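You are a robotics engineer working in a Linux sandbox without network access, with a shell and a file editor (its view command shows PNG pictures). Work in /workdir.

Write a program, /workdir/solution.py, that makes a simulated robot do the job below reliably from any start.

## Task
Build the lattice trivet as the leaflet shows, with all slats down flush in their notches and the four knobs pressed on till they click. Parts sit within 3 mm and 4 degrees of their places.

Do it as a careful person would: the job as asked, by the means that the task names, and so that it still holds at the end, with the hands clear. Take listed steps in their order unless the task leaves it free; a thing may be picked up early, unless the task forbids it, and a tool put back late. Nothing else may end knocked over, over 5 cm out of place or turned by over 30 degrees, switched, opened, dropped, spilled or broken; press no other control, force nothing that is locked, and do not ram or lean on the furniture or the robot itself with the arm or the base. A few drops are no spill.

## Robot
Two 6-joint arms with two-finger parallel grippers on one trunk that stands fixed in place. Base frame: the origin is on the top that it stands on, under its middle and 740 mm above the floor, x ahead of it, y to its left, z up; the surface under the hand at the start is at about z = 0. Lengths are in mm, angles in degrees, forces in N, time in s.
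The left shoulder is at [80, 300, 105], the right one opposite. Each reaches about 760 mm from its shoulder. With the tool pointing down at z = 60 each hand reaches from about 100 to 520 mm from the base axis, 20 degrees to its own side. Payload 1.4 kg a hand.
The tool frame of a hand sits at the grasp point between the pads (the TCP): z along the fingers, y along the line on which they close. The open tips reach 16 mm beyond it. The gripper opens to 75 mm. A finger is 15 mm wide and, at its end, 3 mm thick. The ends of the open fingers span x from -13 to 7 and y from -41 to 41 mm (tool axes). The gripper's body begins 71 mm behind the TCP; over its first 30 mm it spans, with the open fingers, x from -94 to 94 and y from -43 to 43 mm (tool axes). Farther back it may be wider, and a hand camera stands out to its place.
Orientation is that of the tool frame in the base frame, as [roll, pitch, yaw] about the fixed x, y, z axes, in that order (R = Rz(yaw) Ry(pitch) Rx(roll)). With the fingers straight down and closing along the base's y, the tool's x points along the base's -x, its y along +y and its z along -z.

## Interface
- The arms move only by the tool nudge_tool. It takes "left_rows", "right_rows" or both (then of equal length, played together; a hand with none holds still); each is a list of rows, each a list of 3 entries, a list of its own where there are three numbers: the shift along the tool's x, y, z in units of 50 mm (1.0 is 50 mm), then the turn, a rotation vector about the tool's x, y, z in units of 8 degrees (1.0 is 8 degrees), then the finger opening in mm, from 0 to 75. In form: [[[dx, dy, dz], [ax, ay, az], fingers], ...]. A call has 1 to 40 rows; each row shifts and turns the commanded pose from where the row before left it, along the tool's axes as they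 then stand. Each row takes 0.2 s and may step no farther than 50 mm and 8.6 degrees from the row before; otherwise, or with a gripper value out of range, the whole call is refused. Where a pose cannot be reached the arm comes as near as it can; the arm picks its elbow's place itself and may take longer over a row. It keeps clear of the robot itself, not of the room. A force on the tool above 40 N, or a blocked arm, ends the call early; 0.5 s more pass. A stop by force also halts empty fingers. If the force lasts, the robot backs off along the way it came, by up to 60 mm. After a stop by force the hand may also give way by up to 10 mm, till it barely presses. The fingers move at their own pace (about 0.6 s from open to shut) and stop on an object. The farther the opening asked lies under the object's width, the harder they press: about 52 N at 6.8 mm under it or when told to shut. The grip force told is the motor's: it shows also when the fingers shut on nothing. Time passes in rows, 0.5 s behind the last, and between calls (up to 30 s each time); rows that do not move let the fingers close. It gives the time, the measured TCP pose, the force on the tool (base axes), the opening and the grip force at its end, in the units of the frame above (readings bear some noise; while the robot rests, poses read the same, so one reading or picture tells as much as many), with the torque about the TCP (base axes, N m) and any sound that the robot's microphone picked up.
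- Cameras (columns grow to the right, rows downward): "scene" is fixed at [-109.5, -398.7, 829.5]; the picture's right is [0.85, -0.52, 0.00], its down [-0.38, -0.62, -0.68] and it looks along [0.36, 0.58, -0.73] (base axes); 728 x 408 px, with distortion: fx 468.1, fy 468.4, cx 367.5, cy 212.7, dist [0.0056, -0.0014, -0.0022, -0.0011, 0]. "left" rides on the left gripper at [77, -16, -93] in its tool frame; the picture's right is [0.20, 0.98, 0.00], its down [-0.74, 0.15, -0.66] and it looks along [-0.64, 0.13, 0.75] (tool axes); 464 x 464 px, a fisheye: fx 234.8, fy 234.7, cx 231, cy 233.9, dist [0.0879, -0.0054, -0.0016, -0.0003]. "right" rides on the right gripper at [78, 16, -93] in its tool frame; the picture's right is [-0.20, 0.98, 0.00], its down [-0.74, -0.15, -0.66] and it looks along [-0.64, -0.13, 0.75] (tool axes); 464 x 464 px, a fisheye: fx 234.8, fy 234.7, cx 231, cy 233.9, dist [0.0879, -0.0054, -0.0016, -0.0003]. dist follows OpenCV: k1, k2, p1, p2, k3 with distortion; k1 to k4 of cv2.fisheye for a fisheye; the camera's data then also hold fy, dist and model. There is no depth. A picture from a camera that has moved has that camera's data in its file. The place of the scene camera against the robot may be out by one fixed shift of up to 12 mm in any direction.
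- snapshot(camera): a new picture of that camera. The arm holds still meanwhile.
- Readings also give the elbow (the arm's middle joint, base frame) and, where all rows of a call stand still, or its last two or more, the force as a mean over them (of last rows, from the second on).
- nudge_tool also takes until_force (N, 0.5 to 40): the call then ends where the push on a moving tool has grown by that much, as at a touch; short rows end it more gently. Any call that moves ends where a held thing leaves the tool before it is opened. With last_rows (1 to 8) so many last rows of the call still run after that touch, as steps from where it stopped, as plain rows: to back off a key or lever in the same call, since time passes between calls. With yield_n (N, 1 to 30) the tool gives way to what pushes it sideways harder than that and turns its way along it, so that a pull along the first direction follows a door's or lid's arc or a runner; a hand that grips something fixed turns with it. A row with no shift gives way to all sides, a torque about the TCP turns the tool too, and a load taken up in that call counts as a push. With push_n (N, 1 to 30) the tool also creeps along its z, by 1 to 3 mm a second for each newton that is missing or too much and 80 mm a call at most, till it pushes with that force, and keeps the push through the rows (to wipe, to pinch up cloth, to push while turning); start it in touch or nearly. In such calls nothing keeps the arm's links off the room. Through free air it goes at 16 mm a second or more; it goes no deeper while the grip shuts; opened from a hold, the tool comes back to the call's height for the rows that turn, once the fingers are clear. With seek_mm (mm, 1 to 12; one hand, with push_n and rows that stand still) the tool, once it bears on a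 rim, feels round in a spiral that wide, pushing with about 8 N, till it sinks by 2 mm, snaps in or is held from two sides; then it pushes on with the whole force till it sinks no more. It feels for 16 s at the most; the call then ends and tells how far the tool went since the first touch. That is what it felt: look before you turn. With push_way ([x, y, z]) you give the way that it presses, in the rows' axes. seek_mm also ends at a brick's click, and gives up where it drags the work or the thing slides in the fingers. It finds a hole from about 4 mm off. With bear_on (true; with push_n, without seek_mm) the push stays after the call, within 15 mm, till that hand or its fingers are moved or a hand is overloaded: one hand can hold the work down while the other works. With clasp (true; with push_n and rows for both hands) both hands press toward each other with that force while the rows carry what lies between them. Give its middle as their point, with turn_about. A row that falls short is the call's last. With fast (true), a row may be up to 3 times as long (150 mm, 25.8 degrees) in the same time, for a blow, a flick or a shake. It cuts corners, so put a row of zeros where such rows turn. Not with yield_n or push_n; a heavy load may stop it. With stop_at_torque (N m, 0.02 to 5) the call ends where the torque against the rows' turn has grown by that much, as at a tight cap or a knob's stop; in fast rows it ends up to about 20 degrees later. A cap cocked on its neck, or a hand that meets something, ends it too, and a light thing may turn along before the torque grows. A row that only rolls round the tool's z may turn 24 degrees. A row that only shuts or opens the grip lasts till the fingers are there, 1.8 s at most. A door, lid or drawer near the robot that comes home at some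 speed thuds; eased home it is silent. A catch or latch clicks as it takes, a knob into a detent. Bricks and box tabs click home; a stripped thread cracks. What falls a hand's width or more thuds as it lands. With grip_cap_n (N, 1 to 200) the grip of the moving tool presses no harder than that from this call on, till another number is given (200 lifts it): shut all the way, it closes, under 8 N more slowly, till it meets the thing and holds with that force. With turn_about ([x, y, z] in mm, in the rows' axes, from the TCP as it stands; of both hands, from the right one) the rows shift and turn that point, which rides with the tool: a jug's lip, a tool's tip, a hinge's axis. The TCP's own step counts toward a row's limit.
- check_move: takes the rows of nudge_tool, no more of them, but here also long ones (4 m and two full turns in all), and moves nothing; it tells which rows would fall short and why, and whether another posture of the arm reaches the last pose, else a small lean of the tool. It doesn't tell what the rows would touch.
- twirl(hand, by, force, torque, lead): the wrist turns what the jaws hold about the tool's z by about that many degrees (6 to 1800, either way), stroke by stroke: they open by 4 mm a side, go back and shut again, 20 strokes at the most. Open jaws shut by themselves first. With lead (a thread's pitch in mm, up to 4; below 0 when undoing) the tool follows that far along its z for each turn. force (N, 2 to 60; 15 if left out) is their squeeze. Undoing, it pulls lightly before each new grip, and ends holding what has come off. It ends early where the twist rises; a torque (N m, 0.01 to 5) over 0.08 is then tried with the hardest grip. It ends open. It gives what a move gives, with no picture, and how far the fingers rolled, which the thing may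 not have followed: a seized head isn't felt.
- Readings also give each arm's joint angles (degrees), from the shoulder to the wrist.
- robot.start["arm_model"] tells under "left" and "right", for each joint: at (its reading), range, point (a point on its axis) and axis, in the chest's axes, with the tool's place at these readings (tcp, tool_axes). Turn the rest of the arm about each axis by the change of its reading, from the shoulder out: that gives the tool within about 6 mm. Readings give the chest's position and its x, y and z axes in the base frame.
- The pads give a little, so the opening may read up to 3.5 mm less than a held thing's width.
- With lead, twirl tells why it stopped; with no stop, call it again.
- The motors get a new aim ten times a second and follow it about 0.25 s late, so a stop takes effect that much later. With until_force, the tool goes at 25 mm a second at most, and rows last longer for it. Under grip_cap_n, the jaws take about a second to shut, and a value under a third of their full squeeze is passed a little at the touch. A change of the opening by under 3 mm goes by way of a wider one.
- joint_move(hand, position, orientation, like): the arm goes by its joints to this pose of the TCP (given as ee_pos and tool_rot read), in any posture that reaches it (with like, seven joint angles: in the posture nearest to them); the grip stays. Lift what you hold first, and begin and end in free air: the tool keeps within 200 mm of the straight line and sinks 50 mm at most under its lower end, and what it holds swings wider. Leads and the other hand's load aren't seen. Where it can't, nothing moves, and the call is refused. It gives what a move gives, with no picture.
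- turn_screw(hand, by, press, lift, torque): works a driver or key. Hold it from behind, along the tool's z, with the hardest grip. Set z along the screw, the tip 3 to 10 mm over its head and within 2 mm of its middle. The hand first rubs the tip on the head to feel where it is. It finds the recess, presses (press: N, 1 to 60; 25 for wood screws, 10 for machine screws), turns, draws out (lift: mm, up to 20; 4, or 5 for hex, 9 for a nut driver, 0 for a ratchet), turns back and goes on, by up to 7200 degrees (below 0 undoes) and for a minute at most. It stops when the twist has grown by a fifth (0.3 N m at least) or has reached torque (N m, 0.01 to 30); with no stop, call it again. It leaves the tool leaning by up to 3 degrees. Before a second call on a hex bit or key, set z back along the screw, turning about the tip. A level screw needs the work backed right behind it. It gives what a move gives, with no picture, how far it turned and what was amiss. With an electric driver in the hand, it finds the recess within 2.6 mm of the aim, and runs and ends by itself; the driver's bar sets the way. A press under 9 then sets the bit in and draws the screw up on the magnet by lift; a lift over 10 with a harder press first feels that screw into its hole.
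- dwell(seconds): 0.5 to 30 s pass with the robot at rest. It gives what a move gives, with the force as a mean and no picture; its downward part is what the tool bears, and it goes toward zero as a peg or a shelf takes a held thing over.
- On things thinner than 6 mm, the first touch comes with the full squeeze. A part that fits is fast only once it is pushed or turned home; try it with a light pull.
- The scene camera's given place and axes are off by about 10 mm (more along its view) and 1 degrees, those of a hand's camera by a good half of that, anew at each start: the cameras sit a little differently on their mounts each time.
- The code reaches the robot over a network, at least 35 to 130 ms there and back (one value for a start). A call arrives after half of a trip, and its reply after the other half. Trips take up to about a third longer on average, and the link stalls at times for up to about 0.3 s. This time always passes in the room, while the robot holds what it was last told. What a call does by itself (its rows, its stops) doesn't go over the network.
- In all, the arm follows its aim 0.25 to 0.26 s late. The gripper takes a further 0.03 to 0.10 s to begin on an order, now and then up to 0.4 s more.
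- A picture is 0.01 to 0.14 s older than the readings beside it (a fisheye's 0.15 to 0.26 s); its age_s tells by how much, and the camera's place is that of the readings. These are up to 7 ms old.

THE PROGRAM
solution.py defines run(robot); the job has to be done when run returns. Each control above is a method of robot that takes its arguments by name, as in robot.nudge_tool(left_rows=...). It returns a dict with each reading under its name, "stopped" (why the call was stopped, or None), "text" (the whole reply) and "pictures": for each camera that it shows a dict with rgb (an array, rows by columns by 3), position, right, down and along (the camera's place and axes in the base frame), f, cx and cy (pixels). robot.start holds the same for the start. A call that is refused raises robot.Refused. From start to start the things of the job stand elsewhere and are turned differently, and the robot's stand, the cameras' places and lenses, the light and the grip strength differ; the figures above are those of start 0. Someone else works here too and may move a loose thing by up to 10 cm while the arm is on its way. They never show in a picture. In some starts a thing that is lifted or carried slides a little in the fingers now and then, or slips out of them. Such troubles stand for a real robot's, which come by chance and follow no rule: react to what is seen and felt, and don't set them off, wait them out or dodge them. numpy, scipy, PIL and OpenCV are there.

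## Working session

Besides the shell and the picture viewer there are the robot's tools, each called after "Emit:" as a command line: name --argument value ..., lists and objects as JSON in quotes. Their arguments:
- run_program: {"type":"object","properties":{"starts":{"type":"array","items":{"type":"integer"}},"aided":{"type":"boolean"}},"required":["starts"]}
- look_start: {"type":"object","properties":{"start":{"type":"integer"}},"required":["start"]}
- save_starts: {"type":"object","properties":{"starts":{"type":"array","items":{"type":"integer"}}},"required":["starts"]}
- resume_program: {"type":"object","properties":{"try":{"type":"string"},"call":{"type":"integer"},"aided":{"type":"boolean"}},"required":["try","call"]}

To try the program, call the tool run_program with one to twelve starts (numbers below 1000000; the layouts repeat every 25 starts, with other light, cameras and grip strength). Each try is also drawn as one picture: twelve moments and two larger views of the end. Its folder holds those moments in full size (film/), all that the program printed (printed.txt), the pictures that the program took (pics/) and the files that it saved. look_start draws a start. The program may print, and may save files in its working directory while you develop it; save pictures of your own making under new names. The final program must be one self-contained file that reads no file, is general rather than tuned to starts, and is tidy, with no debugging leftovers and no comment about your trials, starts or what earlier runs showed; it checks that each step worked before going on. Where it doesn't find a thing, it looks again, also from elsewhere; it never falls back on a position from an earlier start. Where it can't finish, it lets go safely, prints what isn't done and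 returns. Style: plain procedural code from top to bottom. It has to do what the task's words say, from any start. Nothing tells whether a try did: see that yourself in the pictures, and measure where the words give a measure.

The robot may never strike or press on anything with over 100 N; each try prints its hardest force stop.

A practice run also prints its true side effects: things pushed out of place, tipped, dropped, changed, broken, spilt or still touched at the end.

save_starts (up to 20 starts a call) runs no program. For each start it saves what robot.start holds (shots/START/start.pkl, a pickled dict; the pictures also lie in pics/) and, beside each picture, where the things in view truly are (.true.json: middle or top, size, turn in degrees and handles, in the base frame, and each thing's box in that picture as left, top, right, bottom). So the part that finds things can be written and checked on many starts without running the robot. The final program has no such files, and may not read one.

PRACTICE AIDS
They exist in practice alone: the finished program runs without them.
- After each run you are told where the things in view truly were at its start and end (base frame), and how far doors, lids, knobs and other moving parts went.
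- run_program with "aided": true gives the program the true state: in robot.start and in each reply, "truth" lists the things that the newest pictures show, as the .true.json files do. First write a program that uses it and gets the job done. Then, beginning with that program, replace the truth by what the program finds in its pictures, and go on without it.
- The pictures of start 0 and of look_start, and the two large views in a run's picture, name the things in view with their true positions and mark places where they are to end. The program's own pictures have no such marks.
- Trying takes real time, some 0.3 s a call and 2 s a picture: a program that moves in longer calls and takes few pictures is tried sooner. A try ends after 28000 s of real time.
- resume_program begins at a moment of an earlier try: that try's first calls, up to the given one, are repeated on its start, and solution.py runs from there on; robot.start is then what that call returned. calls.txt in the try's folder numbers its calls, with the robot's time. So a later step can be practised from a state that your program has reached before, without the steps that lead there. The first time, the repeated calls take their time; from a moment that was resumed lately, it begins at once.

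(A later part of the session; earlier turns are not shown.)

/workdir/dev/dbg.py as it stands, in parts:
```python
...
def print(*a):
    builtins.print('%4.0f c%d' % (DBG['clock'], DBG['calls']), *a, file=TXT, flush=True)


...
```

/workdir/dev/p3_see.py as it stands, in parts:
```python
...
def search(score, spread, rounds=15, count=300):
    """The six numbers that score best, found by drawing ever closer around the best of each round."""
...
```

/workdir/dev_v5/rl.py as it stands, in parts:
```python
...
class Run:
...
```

```bash
cd /workdir; cat dev/p8_run.py; cat dev/p2_arm.py; cat dev/rl.py; cat dev/dbg.py | head -120
```

```text
# ---------------------------------------------------------------- the job

JOBS = ([('long', level(0, y, 0, SEAT_HEIGHT)) for y in LONG_SLOTS]
        + [('pale', level(x, 0, 90, SEAT_HEIGHT)) for x in SHORT_SLOTS[::2]]
        + [('red', level(x, 0, 90, SEAT_HEIGHT)) for x in SHORT_SLOTS[1::2]]
        + [('knob', level(x, y, 0, RAIL_HEIGHT)) for x, y in PINS])
ATTEMPTS = 10


def set_up(robot):
    """Finds the leaflet in the first pictures and draws both hands away from it."""
    cell = {'left': make_arm(robot, 'left'), 'right': make_arm(robot, 'right'), 'frame': np.eye(4),
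            'parts': [], 'built': [], 'duds': [], 'fallen': set(),
            'map': np.zeros(MAP.shape[:2] + (len(COLOURS),), np.float32), 'weight': np.zeros(MAP.shape[:2] + (1,))}
    cell['leaflet'] = find_leaflet([make_view(picture, cell.get(name)) for name, picture in robot.start['pictures'].items()])
    for arm in (cell['right'], cell['left']):
        tcp = arm['pose'][:3, 3]
        azimuth = bearing(arm, tcp)
        near = polar_pose(arm, azimuth, min(distance(arm, tcp), 260), max(tcp[2], 150), wrap(yaw_of(arm['pose']) + 180 - azimuth))
        with suppress(Trouble):
            follow(arm, swing(arm, arm['goal'], solve(arm, near)[0]))
    return cell


def free_hands(cell, place):
    """Lifts the hands clear and lays down what they hold."""
    for arm in (cell['left'], cell['right']):
        if arm['load'] and not holding(arm):
            cell['fallen'].add(arm['load']['kind'])
            arm['load'] = None
        if arm['load']:
            rise(cell, arm)
            put_down(cell, arm, place)
        elif arm['opening'] == 0 or arm['pose'][2, 3] < 120:
            let_go(cell, arm)
            look(cell, arm)


def build(cell, kind, place):
    """Brings one part to its place and checks it there. Tells whether that worked."""
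    arm, left_there, trouble = cell['left'], False, None
    for _ in range(ATTEMPTS):
        try:
            if trouble:
                left_there &= not holding(arm)
                free_hands(cell, place)
            if isinstance(trouble, Lost) or not arm['known']:
                survey(cell, arm)
                if not left_there and kind not in [part['kind'] for part in cell['parts']]:
                    survey(cell, cell['right'])
            trouble = None
            if not left_there:
                if not arm['load']:
                    fetch(cell, kind, place)
                turned = carry_over(cell, place)
                left_there = kind != 'knob'
                (fit_knob if kind == 'knob' else fit_slat)(cell, turned)
                left_there = True
                let_go(cell, arm)
            if kind == 'knob' or inspect(cell, kind, place):
                cell['built'].append((kind, place))
                arm['unlucky'] = []
                return True
            left_there = False
        except (Trouble, arm['robot'].Refused) as error:
            trouble = error
            print('%s part: %s' % (kind, trouble))
            for hand in (arm, cell['right']):
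                hand['unlucky'], hand['sent to'] = hand['unlucky'] + hand['sent to'], []
    return False


def withdraw(cell, arm):
    """Folds an arm away. What it still holds is set down right where it is."""
    if arm['load']:
        T = tool_pose(arm, arm['goal'])
        part = T @ arm['load']['pose']
        over_frame = (abs((inv(cell['frame']) @ part)[:2, 3]) < [FRAME_LENGTH / 2, FRAME_WIDTH / 2]).all()
        with suppress(Trouble):
            move(arm, [raised(T, RAIL_HEIGHT * over_frame - part[2, 3])], 5, False, 30)
        let_go(cell, arm)
    fold(cell, arm)


def run(robot):
    cell = set_up(robot)
    for kind, place in JOBS:
        if not build(cell, kind, place):
            break
    with suppress(Trouble, robot.Refused):
        free_hands(cell, place)
    for arm in (cell['left'], cell['right']):
        with suppress(Trouble, robot.Refused):
            withdraw(cell, arm)
    left = [kind for kind, _ in JOBS[len(cell['built']):]]
    print('Not done: ' + ', '.join('%d %s' % (left.count(kind), kind) for kind in COUNT if kind in left) if left else 'The trivet is built.')
# ---------------------------------------------------------------- arm model

JOINTS = [0, 1, 3, 4, 5, 6]
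HOME = np.array([0., 0, 90, 0, 90, 0])
FOLDED = np.array([0., -30, 75, 80, 90, 0])
TIP = 16
FINGER_Z = np.array([16., 8, -4, -12, -25, -50])
FINGER_THICKNESS = np.array([2.5, 4.1, 6.1, 7.8, 13.2, 23.6])
FINGER_FRONT = 7
FINGER_BACK = np.array([-3.9, -11.4, -21, -26, -35, -55])
CAMERA_PLACE = {'left': [77, -16, -93], 'right': [77, 16, -93]}
BASE_PLATE = np.array([[-38, -100, 0], [38, 100, 20]])
HAND_BALLS = np.array([[88., -22, -109, 24], [72, -20, -110, 28], [0, 57, -49, 15], [0, -57, -49, 15], [4, 45, -2, 10], [4, -45, -2, 10]])
UPPER_ARM_BALLS = np.array([[-14., 0, -7, 49], [6, 0, 35, 28], [-3, 0, 56, 31], [-4, 0, 100, 28], [-4, 0, 135, 27], [-4, 0, 170, 30]])


def make_arm(robot, name):
    """The arm's model, restated for the posture HOME, in which all its axes lie along those of the base."""
    start = robot.start
    model, chest = start['arm_model'][name], np.array(start['chest position'])
    given = {'home': np.array(model['at'])[JOINTS], 'point': np.array(model['point'])[JOINTS] + chest,
             'axis': np.array(model['axis'])[JOINTS], 'tool': pose_of_axes(model['tcp'] + chest, model['tool_axes'])}
    moves = links(given, HOME)
    points, tool = apply(moves, given['point'][:, None])[:, 0], tool_pose(given, HOME)
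    points[:, 1] = tool[1, 3] = points[0, 1]
    points[5, 2] = points[3, 2]
    arm = {'robot': robot, 'name': name, 'home': HOME, 'range': np.array(model['range'])[JOINTS] + [.4, -.4], 'point': points,
           'axis': np.round(moves[:, :3, :3] @ given['axis'][..., None])[..., 0], 'tool': pose(tool[:3, 3], [0, 90, 0]),
           'errors': np.zeros(9), 'lag': np.array([[.5, .7, .9, .7, .7, .7]] * 2),
           'known': False, 'tours': 0, 'opening': 75, 'load': None, 'clicked': False, 'sent to': [], 'unlucky': []}
    take_reading(arm, start)
    arm['aim'] = arm['read']
    arm['goal'] = arm['q']
    arm['camera'] = arm['given camera'] = inv(arm['read']) @ given_camera(start['pictures'][name])
    return arm


def given_camera(picture):
    return pose_of_axes(picture['position'], [picture['right'], picture['down'], picture['along']])


def links(arm, q):
    """How each link has moved from the posture in which the model is given."""
    moves = pose(arm['point'], (q - arm['home'])[..., None] * arm['axis']) @ pose(-arm['point'])
    for i in range(1, 6):
        moves[..., i, :, :] = moves[..., i - 1, :, :] @ moves[..., i, :, :]
    return moves


def tool_pose(arm, q):
    return links(arm, q)[..., 5, :, :] @ arm['tool']


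def jacobian(arm, q):
    """How the tool shifts and turns for a degree of each joint."""
    moves = links(arm, q)
    tcp = (moves[..., 5, :, :] @ arm['tool'])[..., None, :3, 3]
    axes = (moves[..., :3, :3] @ arm['axis'][..., None])[..., 0]
    points = apply(moves, arm['point'][:, None])[..., 0, :]
    return np.swapaxes(np.concatenate([np.radians(np.cross(axes, tcp - points)), axes], -1), -1, -2)


def bearing(arm, point):
    offset = point[..., :2] - arm['point'][0, :2]
    return np.degrees(np.arctan2(offset[..., 1], offset[..., 0]))


def distance(arm, point):
    return norm(point[..., :2] - arm['point'][0, :2], axis=-1)


def solve(arm, T):
    """The joint angles for tool pose T, and by how many degrees they keep off their ends (below 0: out of reach).

    Points in the arm's upright plane are complex numbers: outwards and upwards.
    """
    foot, shoulder, elbow, bend = arm['point'][:4] @ [1, 0, 1j]
    upper, fore, hand = elbow - shoulder, bend - elbow, arm['point'][4, 0] - bend.real
    moved = T @ inv(arm['tool'])
    wrist = apply(moved, arm['point'][3:4] + [hand, 0, 0])[..., 0, :]
    azimuth = bearing(arm, wrist)
    M = (pose(turn=-azimuth[..., None] * [0, 0, 1]) @ moved)[..., :3, :3]
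    pitch, yaw = np.arctan2(-M[..., 2, 0], M[..., 0, 0]), np.arcsin(M[..., 1, 0].clip(-1, 1))
    span = foot.real + distance(arm, wrist) + 1j * wrist[..., 2] - hand * np.exp(-1j * pitch) - shoulder
    fold = np.arccos(np.clip((abs(span) ** 2 - abs(upper) ** 2 - abs(fore) ** 2) / 2 / abs(upper * fore), -1, 1))
    fold = fold - np.angle(upper / fore)
    lift = np.angle((upper + fore * np.exp(-1j * fold)) / span)
    turns = [np.radians(azimuth), lift, fold, pitch - lift - fold, yaw, np.arctan2(-M[..., 1, 2], M[..., 1, 1])]
    q = HOME + wrap(np.degrees(np.stack(turns, -1))) * arm['axis'].sum(1)
    low, high = arm['range'].T + arm['errors'][:6]
    spare = np.minimum(q - low, high - q).min(-1)
    return q, np.minimum(spare, (abs(upper) + abs(fore) - abs(span)) / 2)


def own_room(arm, q):
    """How far the hand keeps off its own upper arm. The robot reckons that with the fingers wide open."""
    moves, side = links(arm, q), [1, 1 if arm['name'] == 'left' else -1, 1]
    hand = apply(moves[..., 5, :, :] @ arm['tool'], HAND_BALLS[:, :3] * side)
    upper = apply(moves[..., 1, :, :], arm['point'][1] + UPPER_ARM_BALLS[:, :3])
    apart = norm(hand[..., None, :] - upper[..., None, :, :], axis=-1)
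    return (apart - HAND_BALLS[:, 3:] - UPPER_ARM_BALLS[:, 3]).min((-1, -2))


def joint_errors(arm, q, errors=None):
    """True minus read joint angles: a fixed offset each, and sag that grows with the lever."""
    errors = arm['errors'] if errors is None else errors
    lever = jacobian(arm, q)[..., 2, :] / 5
    return errors[:6] + np.r_[0, errors[6:], 0, 0] * lever


def take_reading(arm, reply):
    name = arm['name']
    turn = Rotation.from_euler('xyz', reply[name + '_tool_rot'], degrees=True)
    arm['read'] = pose(reply[name + '_ee_pos'], np.degrees(turn.as_rotvec()))
    arm['read q'] = solve(arm, arm['read'])[0]
    arm['q'] = arm['read q'] + joint_errors(arm, arm['read q'])
    arm['pose'] = tool_pose(arm, arm['q'])
    arm['width'] = reply[name + '_grip_width']
    listen(arm, reply)


def listen(arm, reply):
    arm['clicked'] |= any(sound in str(reply.get('heard')) for sound in ('snap', 'click'))


def motor_angles(arm, q):
    return (q - joint_errors(arm, q - joint_errors(arm, q))).clip(*arm['range'].T)


def polar_pose(arm, azimuth, radius, height, roll=0, lean=0):
    """A tool pose given from the arm's own axis; a lean points the fingers outwards."""
    azimuth, radius, height, roll, lean = np.broadcast_arrays(azimuth, radius, height, roll, lean)
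    nil = 0 * azimuth
    return (pose(arm['point'][0] * [1, 1, 0], np.stack([nil, nil, azimuth], -1))
            @ pose(np.stack([radius, nil, height], -1), np.stack([nil, -lean, nil], -1))
            @ pose(turn=np.stack([nil, nil, roll], -1)) @ DOWN)


# load a run's views
exec(open('dev/env.py').read())
class Run:
    def __init__(s,d):
        s.d='runs/'+d; s.LOG=pickle.load(open(s.d+'/log.pkl','rb'))
        s.states=[e for t,e in s.LOG if t=='state']; s.fits={}
        for t,e in s.LOG:
            if t=='fit': s.fits.setdefault(e['view']['id'],[]).append(e)
    def cell(s,i):
        c=[e for e in s.states if e['id']<=i]; return (c[-1] if c else s.states[0])['cell']
    def view(s,i,name='left'):
        v=dict(s.fits[i][0]['view']); v['rgb']=cv2.imread(s.d+'/v%04d.png'%i)[...,::-1].copy(); v['arm']=a=s.cell(i)[v.get('name',name)]
        v['open']=open_pixels(v,a['camera'],v['opening']); v['classes'],v['bright']=colour_classes(v); return v


# ================================================================ practice only
import pickle, traceback, time, copy, builtins
np.set_printoptions(precision=2, suppress=True, linewidth=200)
LOG, DBG = [], {'clock': 0, 'n': 0, 'calls': 0, 'cell': None, 'pics': 0}
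TXT = open('log.txt', 'w')


def print(*a):
    builtins.print('%4.0f c%d' % (DBG['clock'], DBG['calls']), *a, file=TXT, flush=True)


def note(tag, **kw):
    LOG.append((tag, copy.deepcopy(kw)))


def save_log():
    pickle.dump(LOG, open('log.pkl', 'wb'))


def slim(view):
    return {k: view[k] for k in ('pose', 'dist', 'model', 'f', 'fy', 'cx', 'cy', 'opening', 'id', 'read q') if k in view}


def state(cell):
    return {k: ({a: b for a, b in v.items() if a != 'robot'} if k in ('left', 'right') else v) for k, v in cell.items() if k not in ('map', 'weight')}


class Spy:
    def __init__(self, robot):
        self.robot, self.start, self.Refused = robot, robot.start, robot.Refused

    def __getattr__(self, name):
        def call(**kw):
            DBG['calls'] += 1
            if DBG['clock'] > DBG.get('limit', 1500): raise RuntimeError('time is up')
            r = getattr(self.robot, name)(**kw)
            DBG['clock'] = r.get('clock', DBG['clock'])
            DBG['last'] = r
            if name == 'snapshot':
                p = r['pictures'][kw['camera']]
                p['id'] = DBG['pics'] = DBG['calls']
                cv2.imwrite('v%04d.png' % p['id'], p['rgb'][..., ::-1])
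                if r.get('truth'): note('truth', id=p['id'], things=r['truth'])
            if name == 'check_move' and 'short' in r['text'] and not DBG.get('quiet'): print('   check:', r['text'][-200:])
            keys = set(r) - DBG.setdefault('keys', set(self.start))
            if keys: print('   KEYS', {k: str(r[k])[:80] for k in keys}); DBG['keys'] |= keys
            if r.get('stopped'): print('   STOP', r['stopped'])
            extra = [l for l in r['text'].split('\n') if any(w in l.lower() for w in ('sound', 'click', 'thud', 'heard', 'short', 'left the', 'seek', 'sank', 'slip', 'microphone'))]
            if extra and name != 'check_move': print('   TEXT', extra)
            return r
        return call


def traced(name, after):
    f = globals().get(name)
    if f is None: return

    def g(*a, **k):
        t = time.process_time()
        try:
            r = f(*a, **k)
        except Trouble as e:
            print(name, 'TROUBLE', e)
            raise
        DBG['cpu'] = time.process_time() - t
        after(r, *a, **k)
        return r
    globals()[name] = g


def place_text(T):
    return '(%.0f,%.0f,%.0f)' % (*T[:2, 3], yaw_of(T))


def grip_text(g):
    return 'x%d/l%d' % (round((g @ [-2.5, 0, 9, 1])[0]), round(gap(inv(DOWN) @ g)[4]))


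def _follow(r, arm, path, free=True):
    print('   move', len(path), 'z%.0f' % tool_pose(arm, arm['goal'])[2, 3], 'miss', gap(arm['pose'], tool_pose(arm, arm['goal'])), 'F', r[arm['name'] + '_contact_force'], 'w', arm['width'])
    note('move', id=DBG['calls'], arm=arm['name'], path=np.array(path), q=arm['q'], lag=arm['lag'], free=free)


def _fit(r, view, outline, T, spread, reaches=None):
    if 'id' in view:
        pts = outline(inv(r[0])[:3, 3])[0]
        note('fit', view=slim(view), T0=T, T=r[0], hits=r[1], share=r[2], pts=pts.astype(np.float16))
        print('      fit v%d n%d hits %d share %.2f' % (view['id'], len(pts), r[1], r[2]), gap(inv(T) @ r[0]))


def _state(r, cell, *a, **k):
    DBG['cell'] = cell
    note('state', id=DBG['calls'], cell=state(cell), map=(cell['map'] * 255).astype(np.uint8) if DBG.get('maps') else None)


def _list(r, cell):
    DBG['cell'] = cell
    print('   parts', ' '.join('%s%s%.2f' % (p['kind'][0], place_text(p['pose']), p.get('match', 0)) for p in cell['parts']), 'cpu %.1f' % DBG['cpu'])
    im = (cell['map'] @ np.array([[60, 90, 60], [255, 255, 255], [0, 255, 255], [0, 128, 255], [255, 0, 0], [0, 0, 255]], np.float32)).astype(np.uint8)
    for p in cell['parts']:
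        a, b = [tuple(int(v) for v in np.round((x[:2] - MAP[0, 0, :2]) / CELL)[::-1]) for x in apply(p['pose'], [[-LENGTH[p['kind']] / 2, 0, 0], [LENGTH[p['kind']] / 2, 0, 0]])]
        cv2.line(im, a, b, (255, 0, 255), 1)
    cv2.imwrite('m%04d.png' % DBG['calls'], im[::-1, ::-1])


traced('follow', _follow)
traced('fit_outline', _fit)
traced('list_parts', _list)
traced('survey', lambda r, cell, arm: (print('KNOWN', arm['name'], arm['errors'], 'cam', gap(arm['camera'], arm['given camera']), 'frame', place_text(cell['frame']), 'leaflet', place_text(cell['leaflet']), 'cpu %.1f' % DBG['cpu']), _state(r, cell)))
traced('plan_fetch', lambda p, cell, kind, place: print('PLAN', kind, p['arm']['name'], place_text(p['pose']), grip_text(p['grip']), 'cost %.0f' % p['cost'], p['final'], 'cpu %.1f' % DBG['cpu']))
traced('take', lambda *a: None)
traced('feel_table', lambda r, arm, T, grip: print('  TABLE %.1f' % r[2, 3], 'at', place_text(r)))
traced('press_knob', lambda r, cell, place, target: print('  PRESSED', cell['left']['clicked']))
traced('pick_up', lambda r, cell, plan, T: (print('TAKEN', plan['part']['kind'], plan['arm']['width'], gap(plan['arm']['load']['pose'], inv(plan['grip']))), _state(r, cell)))
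traced('colour_share', lambda r, view, kind, T: print('      colour', kind, '%.2f seen %.2f' % r))
traced('see_both', lambda r, cell, place, *a, **k: (print('  MISS', r[1], 'frame', place_text(cell['frame']), 'load', gap(inv(cell['left']['load']['pose']), DOWN)), _state(r, cell)))
traced('see_placed', lambda r, cell, view, kind, place: (print('PLACED', kind, r and r[1]), _state(r, cell)))
traced('offset_from', lambda r, arm, target: print('  HEIGHT', r))
```

```bash
cd /workdir; sed -n 120,200p dev/dbg.py; cat dev/x_all.py; for r in 024_start263 024_start269 023_start241 022_start213; do echo == $r; grep -n -B12 "KNOWN right" runs/$r/log.txt | grep "fit\|KNOWN" | cut -c1-200; done
```

```text
traced('offset_from', lambda r, arm, target: print('  HEIGHT', r))
traced('right_load', lambda r, arm: print('  HANGS', gap(inv(arm['load']['pose']), DOWN)))
traced('hand_over', lambda r, cell, giver: print('HANDED to', r['name'], r['width']))
traced('plan_hand_over', lambda r, cell, giver: print('MEET', r[0][:3, 3], r[0][:3, 2], r[1][:3, 3], r[1][:3, 2]))
traced('measure', lambda r, view, kind, T, doubt, rolls: print('  SEEN', kind, r and (r['roll'], place_text(r['pose']), round(r['pose'][2, 3], 1)), list(rolls)))
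traced('set_fingers', lambda r, arm, opening: print('   fingers', arm['name'], arm['width']))
traced('see_load', lambda r, view: print('   LOAD', gap(inv(view['arm']['load']['pose']), DOWN)))
traced('put_down', lambda r, cell, arm, place: print('PUT'))
traced('build', lambda r, cell, kind, place: (print('BUILT' if r else 'FAILED', kind), _state(r, cell), save_log()))
traced('travel', lambda *a, **k: None)
_run = run


def run(robot):
    note('start', s=robot.start)
    try:
        (main if 'main' in globals() else _run)(Spy(robot))
    except Exception:
        print(traceback.format_exc())
    finally:
        print('END cpu %.0f' % time.process_time())
        save_log()
DBG['limit'] = 1700
== 024_start263
32-  94 c48       fit v36 n166 hits 157 share 0.95 [-0.13  0.06  0.91  0.16  0.14 -0.54]
33-  94 c48       fit v42 n1392 hits 332 share 0.48 [-0.66  1.12 -0.22 -0.17 -0.87  0.82]
34-  94 c48       fit v45 n1425 hits 905 share 0.80 [-2.41  1.37  3.52 -0.89  0.6   0.09]
35-  94 c48       fit v48 n1431 hits 1005 share 0.80 [ 0.29  0.34  1.15 -0.17  0.33  0.16]
37:  94 c48 KNOWN right [ -0.33 -19.01  15.04  -4.36   1.79  -0.19  -6.02  -2.32 -12.72] cam [ 0.71 -0.87  5.24 -0.16 -0.14  0.54] frame (339,199,53) leaflet (438,-60,-42) cpu 8.2
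== 024_start269
33-  94 c51       fit v36 n166 hits 148 share 0.89 [-0.34 -0.74  1.78  0.23  0.06 -0.51]
34-  94 c51       fit v39 n1418 hits 514 share 0.79 [-5.43  0.91  7.77  0.33  0.14  0.38]
35-  94 c51       fit v42 n1321 hits 324 share 0.57 [-2.97  1.24  5.91  0.23  0.41 -0.  ]
36-  94 c51       fit v45 n1401 hits 420 share 0.78 [ 0.9   6.07 11.68  3.26 -4.5   3.74]
37-  94 c51       fit v48 n1443 hits 1014 share 0.78 [ 0.75  1.17  2.   -0.45  0.04 -0.3 ]
38-  94 c51       fit v51 n1476 hits 990 share 0.76 [ 1.03  1.18  1.48 -0.88 -0.41 -0.14]
40:  94 c51 KNOWN right [-2.28  0.86 -1.01  2.23  1.33 -2.86 -0.15  0.31 -0.27] cam [ 3.37  2.38 -1.77 -0.23 -0.06  0.51] frame (297,172,85) leaflet (500,144,-1) cpu 9.6
== 023_start241
33-  83 c51       fit v36 n166 hits 158 share 0.95 [ 0.16 -0.77  0.71  0.54  0.09 -0.75]
34-  83 c51       fit v39 n1397 hits 411 share 0.51 [-7.99 -5.72  9.75 -2.36 -1.37 -1.46]
35-  83 c51       fit v45 n1258 hits 522 share 0.80 [ 4.46  1.7   0.95  1.28 -0.24 -0.29]
36-  83 c51       fit v48 n1416 hits 947 share 0.74 [ 0.43  0.78  1.61 -0.23 -0.03  0.24]
37-  83 c51       fit v51 n1438 hits 961 share 0.74 [1.09 0.36 1.59 0.16 0.14 0.24]
39:  83 c51 KNOWN right [-1.05 -5.85  2.91 -2.69 -1.99 -2.86 -2.82 -0.09  1.73] cam [ 5.49 -1.62 -0.72 -0.54 -0.09  0.75] frame (371,179,47) leaflet (524,112,-42) cpu 5.5
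== 022_start213
60- 118 c61       fit v52 n166 hits 160 share 0.96 [ 0.36 -0.63  0.78 -0.22 -0.11 -0.31]
61- 118 c61       fit v61 n1401 hits 292 share 0.47 [ 9.98  2.49 -1.52  0.52 -1.34 -0.01]
63: 118 c61 KNOWN right [-1.72  0.25 -0.56  1.53 -3.67  2.64 -0.12  0.24  0.1 ] cam [-1.41 -2.52  5.12  0.22  0.11  0.31] frame (339,199,53) leaflet (440,-56,-42) cpu 4.3
```

```bash
cd /workdir; cat dev/p3_see.py
```

```text
# ---------------------------------------------------------------- shapes

def notched_bar(length, width, height, notches, floor):
    """Edges and solid boxes (low corner, high corner) of a bar along x whose notches open upwards."""
    half, lip = NOTCH_WIDTH / 2, height - CHAMFER
    outline = [(-length / 2, 0), (-length / 2, height)]
    for x in notches:
        outline += [(x - half - CHAMFER, height), (x - half, lip), (x - half, floor),
                    (x + half, floor), (x + half, lip), (x + half + CHAMFER, height)]
    outline += [(length / 2, height), (length / 2, 0)]
    edges = []
    for (x0, z0), (x1, z1) in zip(outline, outline[1:] + outline[:1]):
        edges += [[[x0, y, z0], [x1, y, z1]] for y in (-width / 2, width / 2)]
        edges += [[[x0, -width / 2, z0], [x0, width / 2, z0]]] * (z0 != lip)
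    teeth = zip([-length / 2, *(notches + half)], [*(notches - half), length / 2])
    boxes = [[[a, -width / 2, 0], [b, width / 2, height]] for a, b in teeth]
    return {'edges': np.array(edges), 'boxes': np.array(boxes + [[[-length / 2, -width / 2, 0], [length / 2, width / 2, floor]]])}


def placed(shape, T):
    """The shape at pose T, which turns it by right angles only."""
    return {'edges': apply(T, shape['edges']), 'boxes': np.sort(apply(T, shape['boxes']), axis=1)}


def joined(shapes):
    return {key: np.concatenate([shape[key] for shape in shapes]) for key in ('edges', 'boxes')}


def lying(roll):
    """Where a slat that has fallen over by this roll truly is, from the pose that it would have standing there."""
    middle = (SLAT_WIDTH if roll % 180 else SLAT_HEIGHT) / 2
    return (pose([0, 0, middle], [roll, 0, 0]) @ pose([0, 0, -SLAT_HEIGHT / 2])).round()


def frame_shape():
    side = notched_bar(FRAME_LENGTH, RAIL_WIDTH, RAIL_HEIGHT, SHORT_SLOTS, SEAT_HEIGHT)
    end = notched_bar(FRAME_WIDTH - 2 * RAIL_WIDTH, RAIL_WIDTH, RAIL_HEIGHT, LONG_SLOTS, SEAT_HEIGHT)
    return joined([placed(side, level(0, y, 0)) for y in (SIDE_RAIL, -SIDE_RAIL)]
                  + [placed(end, level(x, 0, 90)) for x in (END_RAIL, -END_RAIL)])


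def finger_lines(opening, side):
    """The front outer edge and the back inner edge of a finger, in the tool's axes."""
    front = np.column_stack([0 * FINGER_Z + FINGER_FRONT, side * (opening / 2 + FINGER_THICKNESS), FINGER_Z])
    return front, np.column_stack([FINGER_BACK, 0 * FINGER_Z + side * opening / 2, FINGER_Z])


def finger_shape(opening):
    lines = [line for side in (-1, 1) for line in finger_lines(opening, side)]
    edges = [[a, b] for line in lines for a, b in zip(line[:4], line[1:5])]
    return {'edges': np.array(edges), 'boxes': np.zeros((0, 2, 3))}


FRAME = frame_shape()
SHORT_SLAT = placed(notched_bar(LENGTH['pale'], SLAT_WIDTH, SLAT_HEIGHT, LONG_SLOTS, SLAT_HEIGHT / 2),
                    pose([0, 0, SLAT_HEIGHT], [180, 0, 0]))
SHAPES = {'long': notched_bar(LENGTH['long'], SLAT_WIDTH, SLAT_HEIGHT, SHORT_SLOTS, SLAT_HEIGHT / 2),
          'pale': SHORT_SLAT, 'red': SHORT_SLAT}


def edge_points(edges, spacing):
    """Points along the edges, with the direction of the edge at each."""
    points, ways = [], []
    for a, b in edges:
        length = norm(b - a)
        count = int((length - 2) / spacing) + 1 if length > 3 else 0
        points += [a + (b - a) * (1 + (i + .5) / count * (length - 2)) / length for i in range(count)]
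        ways += [(b - a) / length] * count
    return np.array(points), np.array(ways)


def hidden(points, eye, boxes):
    sight = (eye - points + 1e-9)[:, None]
    a, b = (boxes[:, 0] + .15 - points[:, None]) / sight, (boxes[:, 1] - .15 - points[:, None]) / sight
    enter, leave = np.minimum(a, b).max(2), np.maximum(a, b).min(2)
    return ((leave > enter) & (leave > 0) & (enter < 1)).any(1)


# ---------------------------------------------------------------- pictures

# log(red / green) and log(blue / green) against those of the table, and the spread of the first
COLOURS = {'table': (0, 0, .07), 'knob': (.08, .25, .07), 'pale': (.23, -.1, .06),
           'frame': (.41, -.27, .08), 'long': (.37, .07, .08), 'red': (.82, -.02, .16)}
CHANNEL = {name: i for i, name in enumerate(COLOURS)}


def project(view, points):
    """Pixels of points given in the camera's axes."""
    k = view['dist']
    if view['model'] == 'fisheye':
        radius = norm(points[..., :2], axis=-1, keepdims=True) + 1e-9
        angle = np.minimum(np.arctan2(radius, points[..., 2:]), 1.6)
        flat = points[..., :2] / radius * angle * np.polyval([*k[3::-1], 1], angle ** 2)
    else:
        flat = points[..., :2] / np.maximum(points[..., 2:], 1)
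        square = np.minimum((flat ** 2).sum(-1, keepdims=True), 2)
        tangential = np.array([k[3], k[2]])
        flat = flat * (np.polyval([k[4], k[1], k[0], 1], square) + 2 * flat @ tangential[:, None]) + square * tangential
    return flat * [view['f'], view['fy']] + [view['cx'], view['cy']]


def look_up(image, pixels):
    flat = pixels.reshape(-1, 2).astype(np.float32)
    rows = np.resize(flat, (len(flat) // 1024 + 1, 1024, 2))
    values = cv2.remap(image, rows, None, cv2.INTER_LINEAR, borderValue=0).reshape((-1,) + image.shape[2:])
    return values[:len(flat)].reshape(pixels.shape[:-1] + image.shape[2:])


def blurred(image, sigma):
    return cv2.GaussianBlur(image.astype(np.float32), (0, 0), sigma)


def open_pixels(view, camera=None, opening=0):
    """1 where a picture shows the room, 0 at its rim and where it shows the camera's own hand."""
    mask = np.zeros(view['rgb'].shape[:2], np.uint8)
    mask[3:-3, 3:-3] = 1
    if camera is not None:
        rows, columns = np.indices(mask.shape)
        mask[np.hypot(columns - view['cx'], rows - view['cy']) > 1.1 * view['f']] = 0
        body = [[FINGER_FRONT, y * way, z] for z, way in ((-46, 1), (-250, -1)) for y in range(-90, 91, 10)]
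        outlines = [np.round(project(view, apply(inv(camera), body))).astype(np.int32)]
        for side in (-1, 1):
            corners = np.vstack([*finger_lines(opening, side), [[FINGER_FRONT, side * opening / 2, TIP]]])
            outlines.append(cv2.convexHull(np.round(project(view, apply(inv(camera), corners))).astype(np.int32)))
        for outline in outlines:
            cv2.fillPoly(mask, [outline], 0)
            cv2.polylines(mask, [outline], True, 0, 5)
    return mask.astype(np.float32)


def colour_classes(view):
    """For each pixel, how well it matches each of COLOURS, and how much brighter it is than the table.

    Glare bleaches a pale slat or a knob to the table's hue, but it stays brighter than what lies on both sides of it.
    """
    light = np.log(blurred(view['rgb'], .6) + 4)
    hue = light[..., ::2] - light[..., 1:2]
    table = (view['open'] > 0) & (hue[..., 0] < .2) & (hue[..., 1] < -.1) & (light[..., 1] > 3.5)
    if table.sum() < 200:
        return np.zeros(hue.shape[:2] + (len(COLOURS),), np.float32), light[..., 1] * 0
    table &= hue[..., 1] < np.percentile(hue[table][:, 1], 15) + .1
    hue = hue - np.median(hue[table], 0)
    misses = [(((hue - middle) / [across, .1]) ** 2).sum(-1) / 2 for *middle, across in COLOURS.values()]
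    match = np.exp(-np.stack(misses, -1)) * view['open'][..., None]
    bright = light[..., 1] - np.median(light[..., 1][table])
    ridge = cv2.morphologyEx(light[..., 2], cv2.MORPH_TOPHAT, np.ones((33, 33)))
    red = view['rgb'][..., 0]
    bleached = (ridge > .1) & ((bright > .2) & ((hue[..., 0] > .08) | (red > 215)) | (red > 248))
    classes = match / (match.sum(-1, keepdims=True) + .02)
    classes[bleached] += classes[bleached, :1] * [-1, 1, 1, 0, 0, 0]
    return classes.astype(np.float32), bright


def pixels_and_normals(view, T, points, ways):
    pixels = project(view, apply(T, points))
    along = project(view, apply(T, points + ways)) - pixels
    length = norm(along, axis=-1, keepdims=True) + 1e-9
    return pixels, along[..., ::-1] * [-1, 1] / length, length[..., 0]


def nearest_edges(image, pixels, normals, reach):
    """How far along each normal the best colour edge lies, and how strong it is."""
    offsets = np.arange(-reach - 1, reach + 1.01, .5)
    profile = look_up(image, pixels[:, None] + normals[:, None] * offsets[:, None])
    slope = norm(profile[:, 2:] - profile[:, :-2], axis=2)
    before, here, after = slope[:, :-2], slope[:, 1:-1], slope[:, 2:]
    offsets = offsets[2:-2]
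    peaks = here * (here >= before) * (here >= after)
    best = np.arange(len(pixels)), np.argmax(peaks * np.exp(-(offsets / reach) ** 2), 1)
    fine = (before[best] - after[best]) / (before[best] - 2 * here[best] + after[best] - 1e-9)
    return offsets[best[1]] + np.clip(fine, -2, 2) / 4, peaks[best]


def crowded(pixels, normals):
    """Which points of an outline have another edge running so close by that the picture can't tell the two apart."""
    away, near = KDTree(pixels).query(pixels, 8)
    across, alike = (abs((vectors * normals[:, None]).sum(-1)) for vectors in (pixels[near] - pixels[:, None], normals[near]))
    return ((away < 7) & (across > np.maximum(.5, away / 4)) & (across < 4) & (alike > .9)).any(1)


def fit_outline(view, outline, T, spread, reaches=(4, 3, 2, 1.5, 1.5)):
    """Draws an outline onto the picture's edges, starting at pose T in the camera's axes.

    outline(eye) gives the points that are in sight and their directions. spread tells how far the pose may be off
    along and about its own axes. Returns the pose and how many points, and which share of them, lie on an edge.
    """
    image, change = blurred(view['rgb'], .6), np.zeros(6)
    for reach in reaches:
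        now = T @ pose(change[:3], change[3:])
        points, ways = outline(inv(now)[:3, 3])
        pixels, normals, length = pixels_and_normals(view, now, points, ways)
        usable = (look_up(view['open'], pixels) > .99) & (length > .2)
        if usable.sum() < 8:
            return now, 0, 0
        points, pixels, normals = points[usable], pixels[usable], normals[usable]
        offsets, strength = nearest_edges(image, pixels, normals, reach)
        weights = np.clip((strength - 4) / 16, 0, 1) * np.where(crowded(pixels, normals), .02, 1)
        probes = change + np.eye(6) * .01
        moved = project(view, apply(T @ pose(probes[:, :3], probes[:, 3:]), points))
        J, step = ((moved - pixels) * normals).sum(-1).T / .01, np.zeros(6)
        prior = np.diag(1 / np.square(spread))
        for _ in range(6):
            trust = weights / (1 + ((J @ step - offsets) / (reach / 4)) ** 2)
            step = np.linalg.solve((J.T * trust) @ J + prior, (J.T * trust) @ offsets - prior @ change)
        change = change + step
    hits = (abs(J @ step - offsets) < .7) & (strength > 5.6)
    return T @ pose(change[:3], change[3:]), hits.sum(), hits.mean()


def outline_of(shape, cover=None, spacing=2):
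    """The outline of a shape for fit_outline; cover is a further shape that hides parts of it."""
    points, ways = edge_points(shape['edges'], spacing)
    boxes = joined([shape, cover])['boxes'] if cover else shape['boxes']

    @cache
    def in_sight(*eye):
        seen = ~hidden(points, np.array(eye), boxes)
        return points[seen], ways[seen]
    return lambda eye: in_sight(*np.round(eye / 2) * 2)


def knob_outline(eye):
    """The outline of a knob for fit_outline: that of an ellipsoid whose foot is cut off."""
    sight = (eye - KNOB_MIDDLE) / KNOB_AXES
    ahead, sine = sight / norm(sight), min(1 / norm(sight), .9)
    across = np.cross(ahead, [0, 1, 0]) / norm(np.cross(ahead, [0, 1, 0]))
    angles = np.linspace(0, 2 * np.pi, 72, endpoint=False)[:, None]
    spokes = np.cos(angles) * across + np.sin(angles) * np.cross(ahead, across)
    points = KNOB_MIDDLE + KNOB_AXES * (spokes * np.sqrt(1 - sine ** 2) + ahead * sine)
    ways, there = np.cross(ahead, spokes) * KNOB_AXES, points[:, 2] > .5
    return points[there], ways[there] / norm(ways[there], axis=1, keepdims=True)


def part_outline(kind, roll=0, cover=None):
    return knob_outline if kind == 'knob' else outline_of(placed(SHAPES[kind], lying(roll)), cover)


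def best_on_edges(view, outline, poses):
    """The one of these poses at which an outline lies best on the picture's edges."""
    points, ways = outline(inv(poses).mean(0)[:3, 3])
    shown = np.flatnonzero(look_up(view['open'], project(view, apply(poses.mean(0), points))) > .99)
    some = np.random.default_rng(0).permutation(shown)[:160]
    pixels, normals, _ = pixels_and_normals(view, poses, points[some], ways[some])
    image = blurred(np.log(view['rgb'] + 8.), 1)
    steps = norm(look_up(image, pixels + 1.5 * normals) - look_up(image, pixels - 1.5 * normals), axis=-1)
    return poses[np.argmax((np.sqrt(steps) * look_up(view['open'], pixels)).sum(1))]


def locate(view, outline, T, changes, spread):
    """fit_outline from T, or from one of these changes to it if that does clearly better."""
    other = best_on_edges(view, outline, T @ pose(changes[:, :3], changes[:, 3:]))
    first, second = fit_outline(view, outline, T, spread), fit_outline(view, outline, other, spread)
    return second if second[1] > 1.04 * first[1] else first


def search(score, spread, rounds=15, count=300):
    """The six numbers that score best, found by drawing ever closer around the best of each round."""
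    random = np.random.default_rng(0)
    mean, cover = np.zeros(6), np.diag(np.square(spread, dtype=float))
    for done in range(rounds):
        draws = random.multivariate_normal(mean, cover, count)
        best = draws[np.argsort(-score(draws, done / rounds))[:count // 10]]
        cover = .7 * (best - mean).T @ (best - mean) / len(best) + .3 * cover
        mean = best.mean(0)
    return mean


def camera_on_hand(arm, views):
    """Where the hand's camera truly sits, from the open fingers, which stay put while the room goes by."""
    view = dict(views[0], rgb=np.mean([view['rgb'] for view in views], 0))
    view['open'] = open_pixels(view)
    outline = outline_of(finger_shape(75), spacing=1)
    shifts = grid(np.arange(-20, 21, 1.3), np.arange(-13, 14, 1.3), np.arange(-22, 21, 2))
    T = best_on_edges(view, outline_of(finger_shape(75), spacing=4), inv(arm['given camera']) @ pose(shifts))
    T, _, share = fit_outline(view, outline, T, [5, 5, 5, .6, .6, .6], (3, 2, 2, 1.5, 1.5))
    return inv(T), share
```

```bash
cd /workdir; cat dev/env.py; cat > /tmp/t61.py <<'EOF'
import glob,re,sys,pickle
exec(open('dev/rl.py').read())
cases=[]
for f in sorted(glob.glob('runs/02[0-4]_start*/log.txt')):
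    L=open(f).read().split('\n')
    k=[i for i,l in enumerate(L) if 'KNOWN right' in l]
    if not k: continue
    i=k[0]; c=int(re.search(r' c(\d+) ',L[i]).group(1))
    ids=[int(re.search(r'fit v(\d+)',l).group(1)) for l in L[max(0,i-12):i] if re.search(r' c%d +fit v\d+ n\d{3,}'%c,l) and ' n166 ' not in l]
    R=Run(f.split('/')[1])
    st=[e for e in R.states if e['id']==c and e['cell']['right']['known']][0]['cell']
    views=[]
    for j in sorted(set(ids)):
        v=dict(R.fits[j][-1]['view']); v['rgb']=cv2.imread(R.d+'/v%04d.png'%j)[...,::-1].copy(); views.append(v)
    cases.append((f.split('/')[1],st,views))
    print(f.split('/')[1],len(views),st['right']['errors'])
pickle.dump(cases,open('/tmp/rcases.pkl','wb'))
EOF
export OMP_NUM_THREADS=1 OPENBLAS_NUM_THREADS=1; python3 /tmp/t61.py
```

```text
import sys,glob,json,pickle,time; sys.path.insert(0,'dev')
for f in sorted(glob.glob('dev/p[0-9]_*.py')): exec(compile(open(f).read(),f,'exec'),globals())
from mont import mont
np.set_printoptions(precision=2, suppress=True, linewidth=200)
def draw(view,uv,scale=2,col=(0,255,255),im=None):
    if im is None: im=cv2.resize(np.ascontiguousarray(view['rgb'][...,::-1]).astype(np.uint8),None,fx=scale,fy=scale,interpolation=cv2.INTER_CUBIC)
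    for u,v in np.reshape(uv,(-1,2)):
        x,y=int(round((u+.5)*scale-.5)),int(round((v+.5)*scale-.5))
        if 0<=x<im.shape[1] and 0<=y<im.shape[0]: im[y,x]=col; im[y,min(x+1,im.shape[1]-1)]=col
    return im
def truth(n):
    th={}
    for k in (n%25,n%25+25):
        for f in glob.glob('shots/%d/pics/*.true.json'%k):
            for t in json.load(open(f))['things']: th[(t['name'],tuple(t['centre']))]=t
    for d in glob.glob('runs/011_start*'):
        if int(d.split('start')[1])%25==n%25:
            for tag,e in pickle.load(open(d+'/log.pkl','rb'))[:9]:
                for t in (e.get('truth') or []): th[(t['name'],tuple(t['centre']))]=t
    return list(th.values())
020_start30 3 [ 1.51  0.69 -0.75 -1.89  1.49  0.8   0.38  0.02 -0.42]
020_start33 3 [-1.08  0.87  0.19  0.99  1.1  -7.94  1.14 -0.41  0.03]
020_start34 3 [-0.17  0.78 -1.    0.39  0.73 -0.94  0.03  0.3  -0.11]
020_start39 2 [-0.27  0.17 -0.04  2.11  1.49 -1.52  0.2   0.01  0.16]
020_start41 1 [-0.38 -0.52  0.4  -1.56 -1.24  0.97  0.24 -0.17 -0.1 ]
020_start43 4 [ 0.73  1.06 -0.56  0.83  1.26  0.64  0.44 -0.14 -0.04]
020_start44 3 [-1.84  0.46 -0.13  1.68  1.02 -2.63  0.24 -0.04  0.18]
021_start100 2 [-0.21 -0.44  0.12 -1.67 -0.52 -0.85  0.08 -0.05 -0.14]
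021_start101 1 [ 0.6  -1.13  0.36 -4.08  0.38 -0.77  0.51 -0.15 -0.2 ]
021_start104 2 [ 0.88  1.43 -1.56  2.11  3.57 -3.32 -0.65  0.63  0.13]
021_start115 3 [-0.65  0.69  0.01  1.13 -2.3  -0.36  0.72 -0.28 -0.1 ]
021_start121 3 [ 0.2   0.86 -0.51  0.61  0.81 -0.48  0.43  0.01 -0.1 ]
021_start135 3 [ 0.11  0.41  0.49  1.37  2.66 -0.75  0.83 -0.48  0.04]
022_start203 2 [-0.67  0.39 -0.37  1.29 -0.62  3.36 -0.01  0.13  0.11]
022_start205 4 [ 1.62  0.45 -0.71 -1.87  1.72  1.24  0.17 -0.04 -0.37]
022_start213 1 [-1.72  0.25 -0.56  1.53 -3.67  2.64 -0.12  0.24  0.1 ]
022_start223 1 [ 0.02 -0.5   0.68 -0.6  -0.73  0.11  0.23 -0.28 -0.04]
023_start225 2 [ 0.36 -0.35  0.6  -2.16 -0.58 -1.43  0.27 -0.3   0.06]
023_start226 4 [ 1.16  0.06 -0.87 -4.66  0.62  0.38 -0.28  0.38  0.05]
023_start227 3 [-0.44 -0.25 -0.23 -2.08 -1.67 -3.32 -0.6   0.62  0.95]
023_start229 3 [ 0.11  0.04 -0.47  2.17  3.8  -5.79 -0.81  0.93  1.44]
023_start230 5 [ 1.76 -0.15 -0.8  -1.97  1.29 -0.19 -0.45 -0.23 -0.12]
023_start231 2 [ 0.31  0.45 -1.07 -0.42  1.88 -0.75 -0.35  0.53  0.02]
023_start232 4 [-0.15  0.02 -1.16  0.43 -1.29  0.13 -0.6  -0.8  -0.62]
023_start238 3 [-0.28  0.19  0.2   2.69  2.05  0.61 -0.16 -0.09 -0.07]
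023_start241 4 [-1.05 -5.85  2.91 -2.69 -1.99 -2.86 -2.82 -0.09  1.73]
023_start245 3 [-0.04 -0.59 -0.05  0.51 -1.01 -0.08 -0.86  0.49  1.14]
023_start247 5 [ 0.96 -5.78  2.2  -1.49  2.74  3.2  -2.71 -1.12  0.07]
023_start248 5 [-1.17 -6.18  2.28 -1.   -1.38 -5.88 -3.32 -0.49  5.53]
024_start250 4 [ 0.34 -0.44 -0.72 -1.66 -0.56 -1.04 -0.36 -0.5  -0.26]
024_start251 3 [ 1.18 -0.34 -0.42 -4.57  0.53  0.14 -0.4   0.49  0.92]
024_start255 5 [ 1.91  0.2  -0.73 -1.75  1.93  1.54 -0.27 -0.08 -0.69]
024_start257 4 [-0.18  0.23 -1.04  0.72 -1.2   0.71 -0.57 -0.45 -0.56]
024_start258 5 [-1.09  1.03 -1.22  1.45  1.47 -8.03 -0.09 -0.56 -0.77]
024_start259 5 [-0.42  0.8  -1.33  0.61  0.67 -1.67  0.01  0.05 -0.48]
024_start263 3 [ -0.33 -19.01  15.04  -4.36   1.79  -0.19  -6.02  -2.32 -12.72]
024_start266 3 [-0.36 -0.27 -0.25 -1.67 -1.48  0.5  -0.5   0.33  0.91]
024_start269 5 [-2.28  0.86 -1.01  2.23  1.33 -2.86 -0.15  0.31 -0.27]
024_start272 3 [ 1.04 -0.11 -0.11 -0.    2.65  1.16 -0.47  0.53  1.33]
024_start273 3 [ 0.07 -0.15  0.76 -0.99 -0.16  0.59  0.15 -0.37  0.03]
024_start274 3 [ 1.23 -0.72 -0.56 -1.93 -0.13 -0.06 -0.78  0.55  1.44]
```

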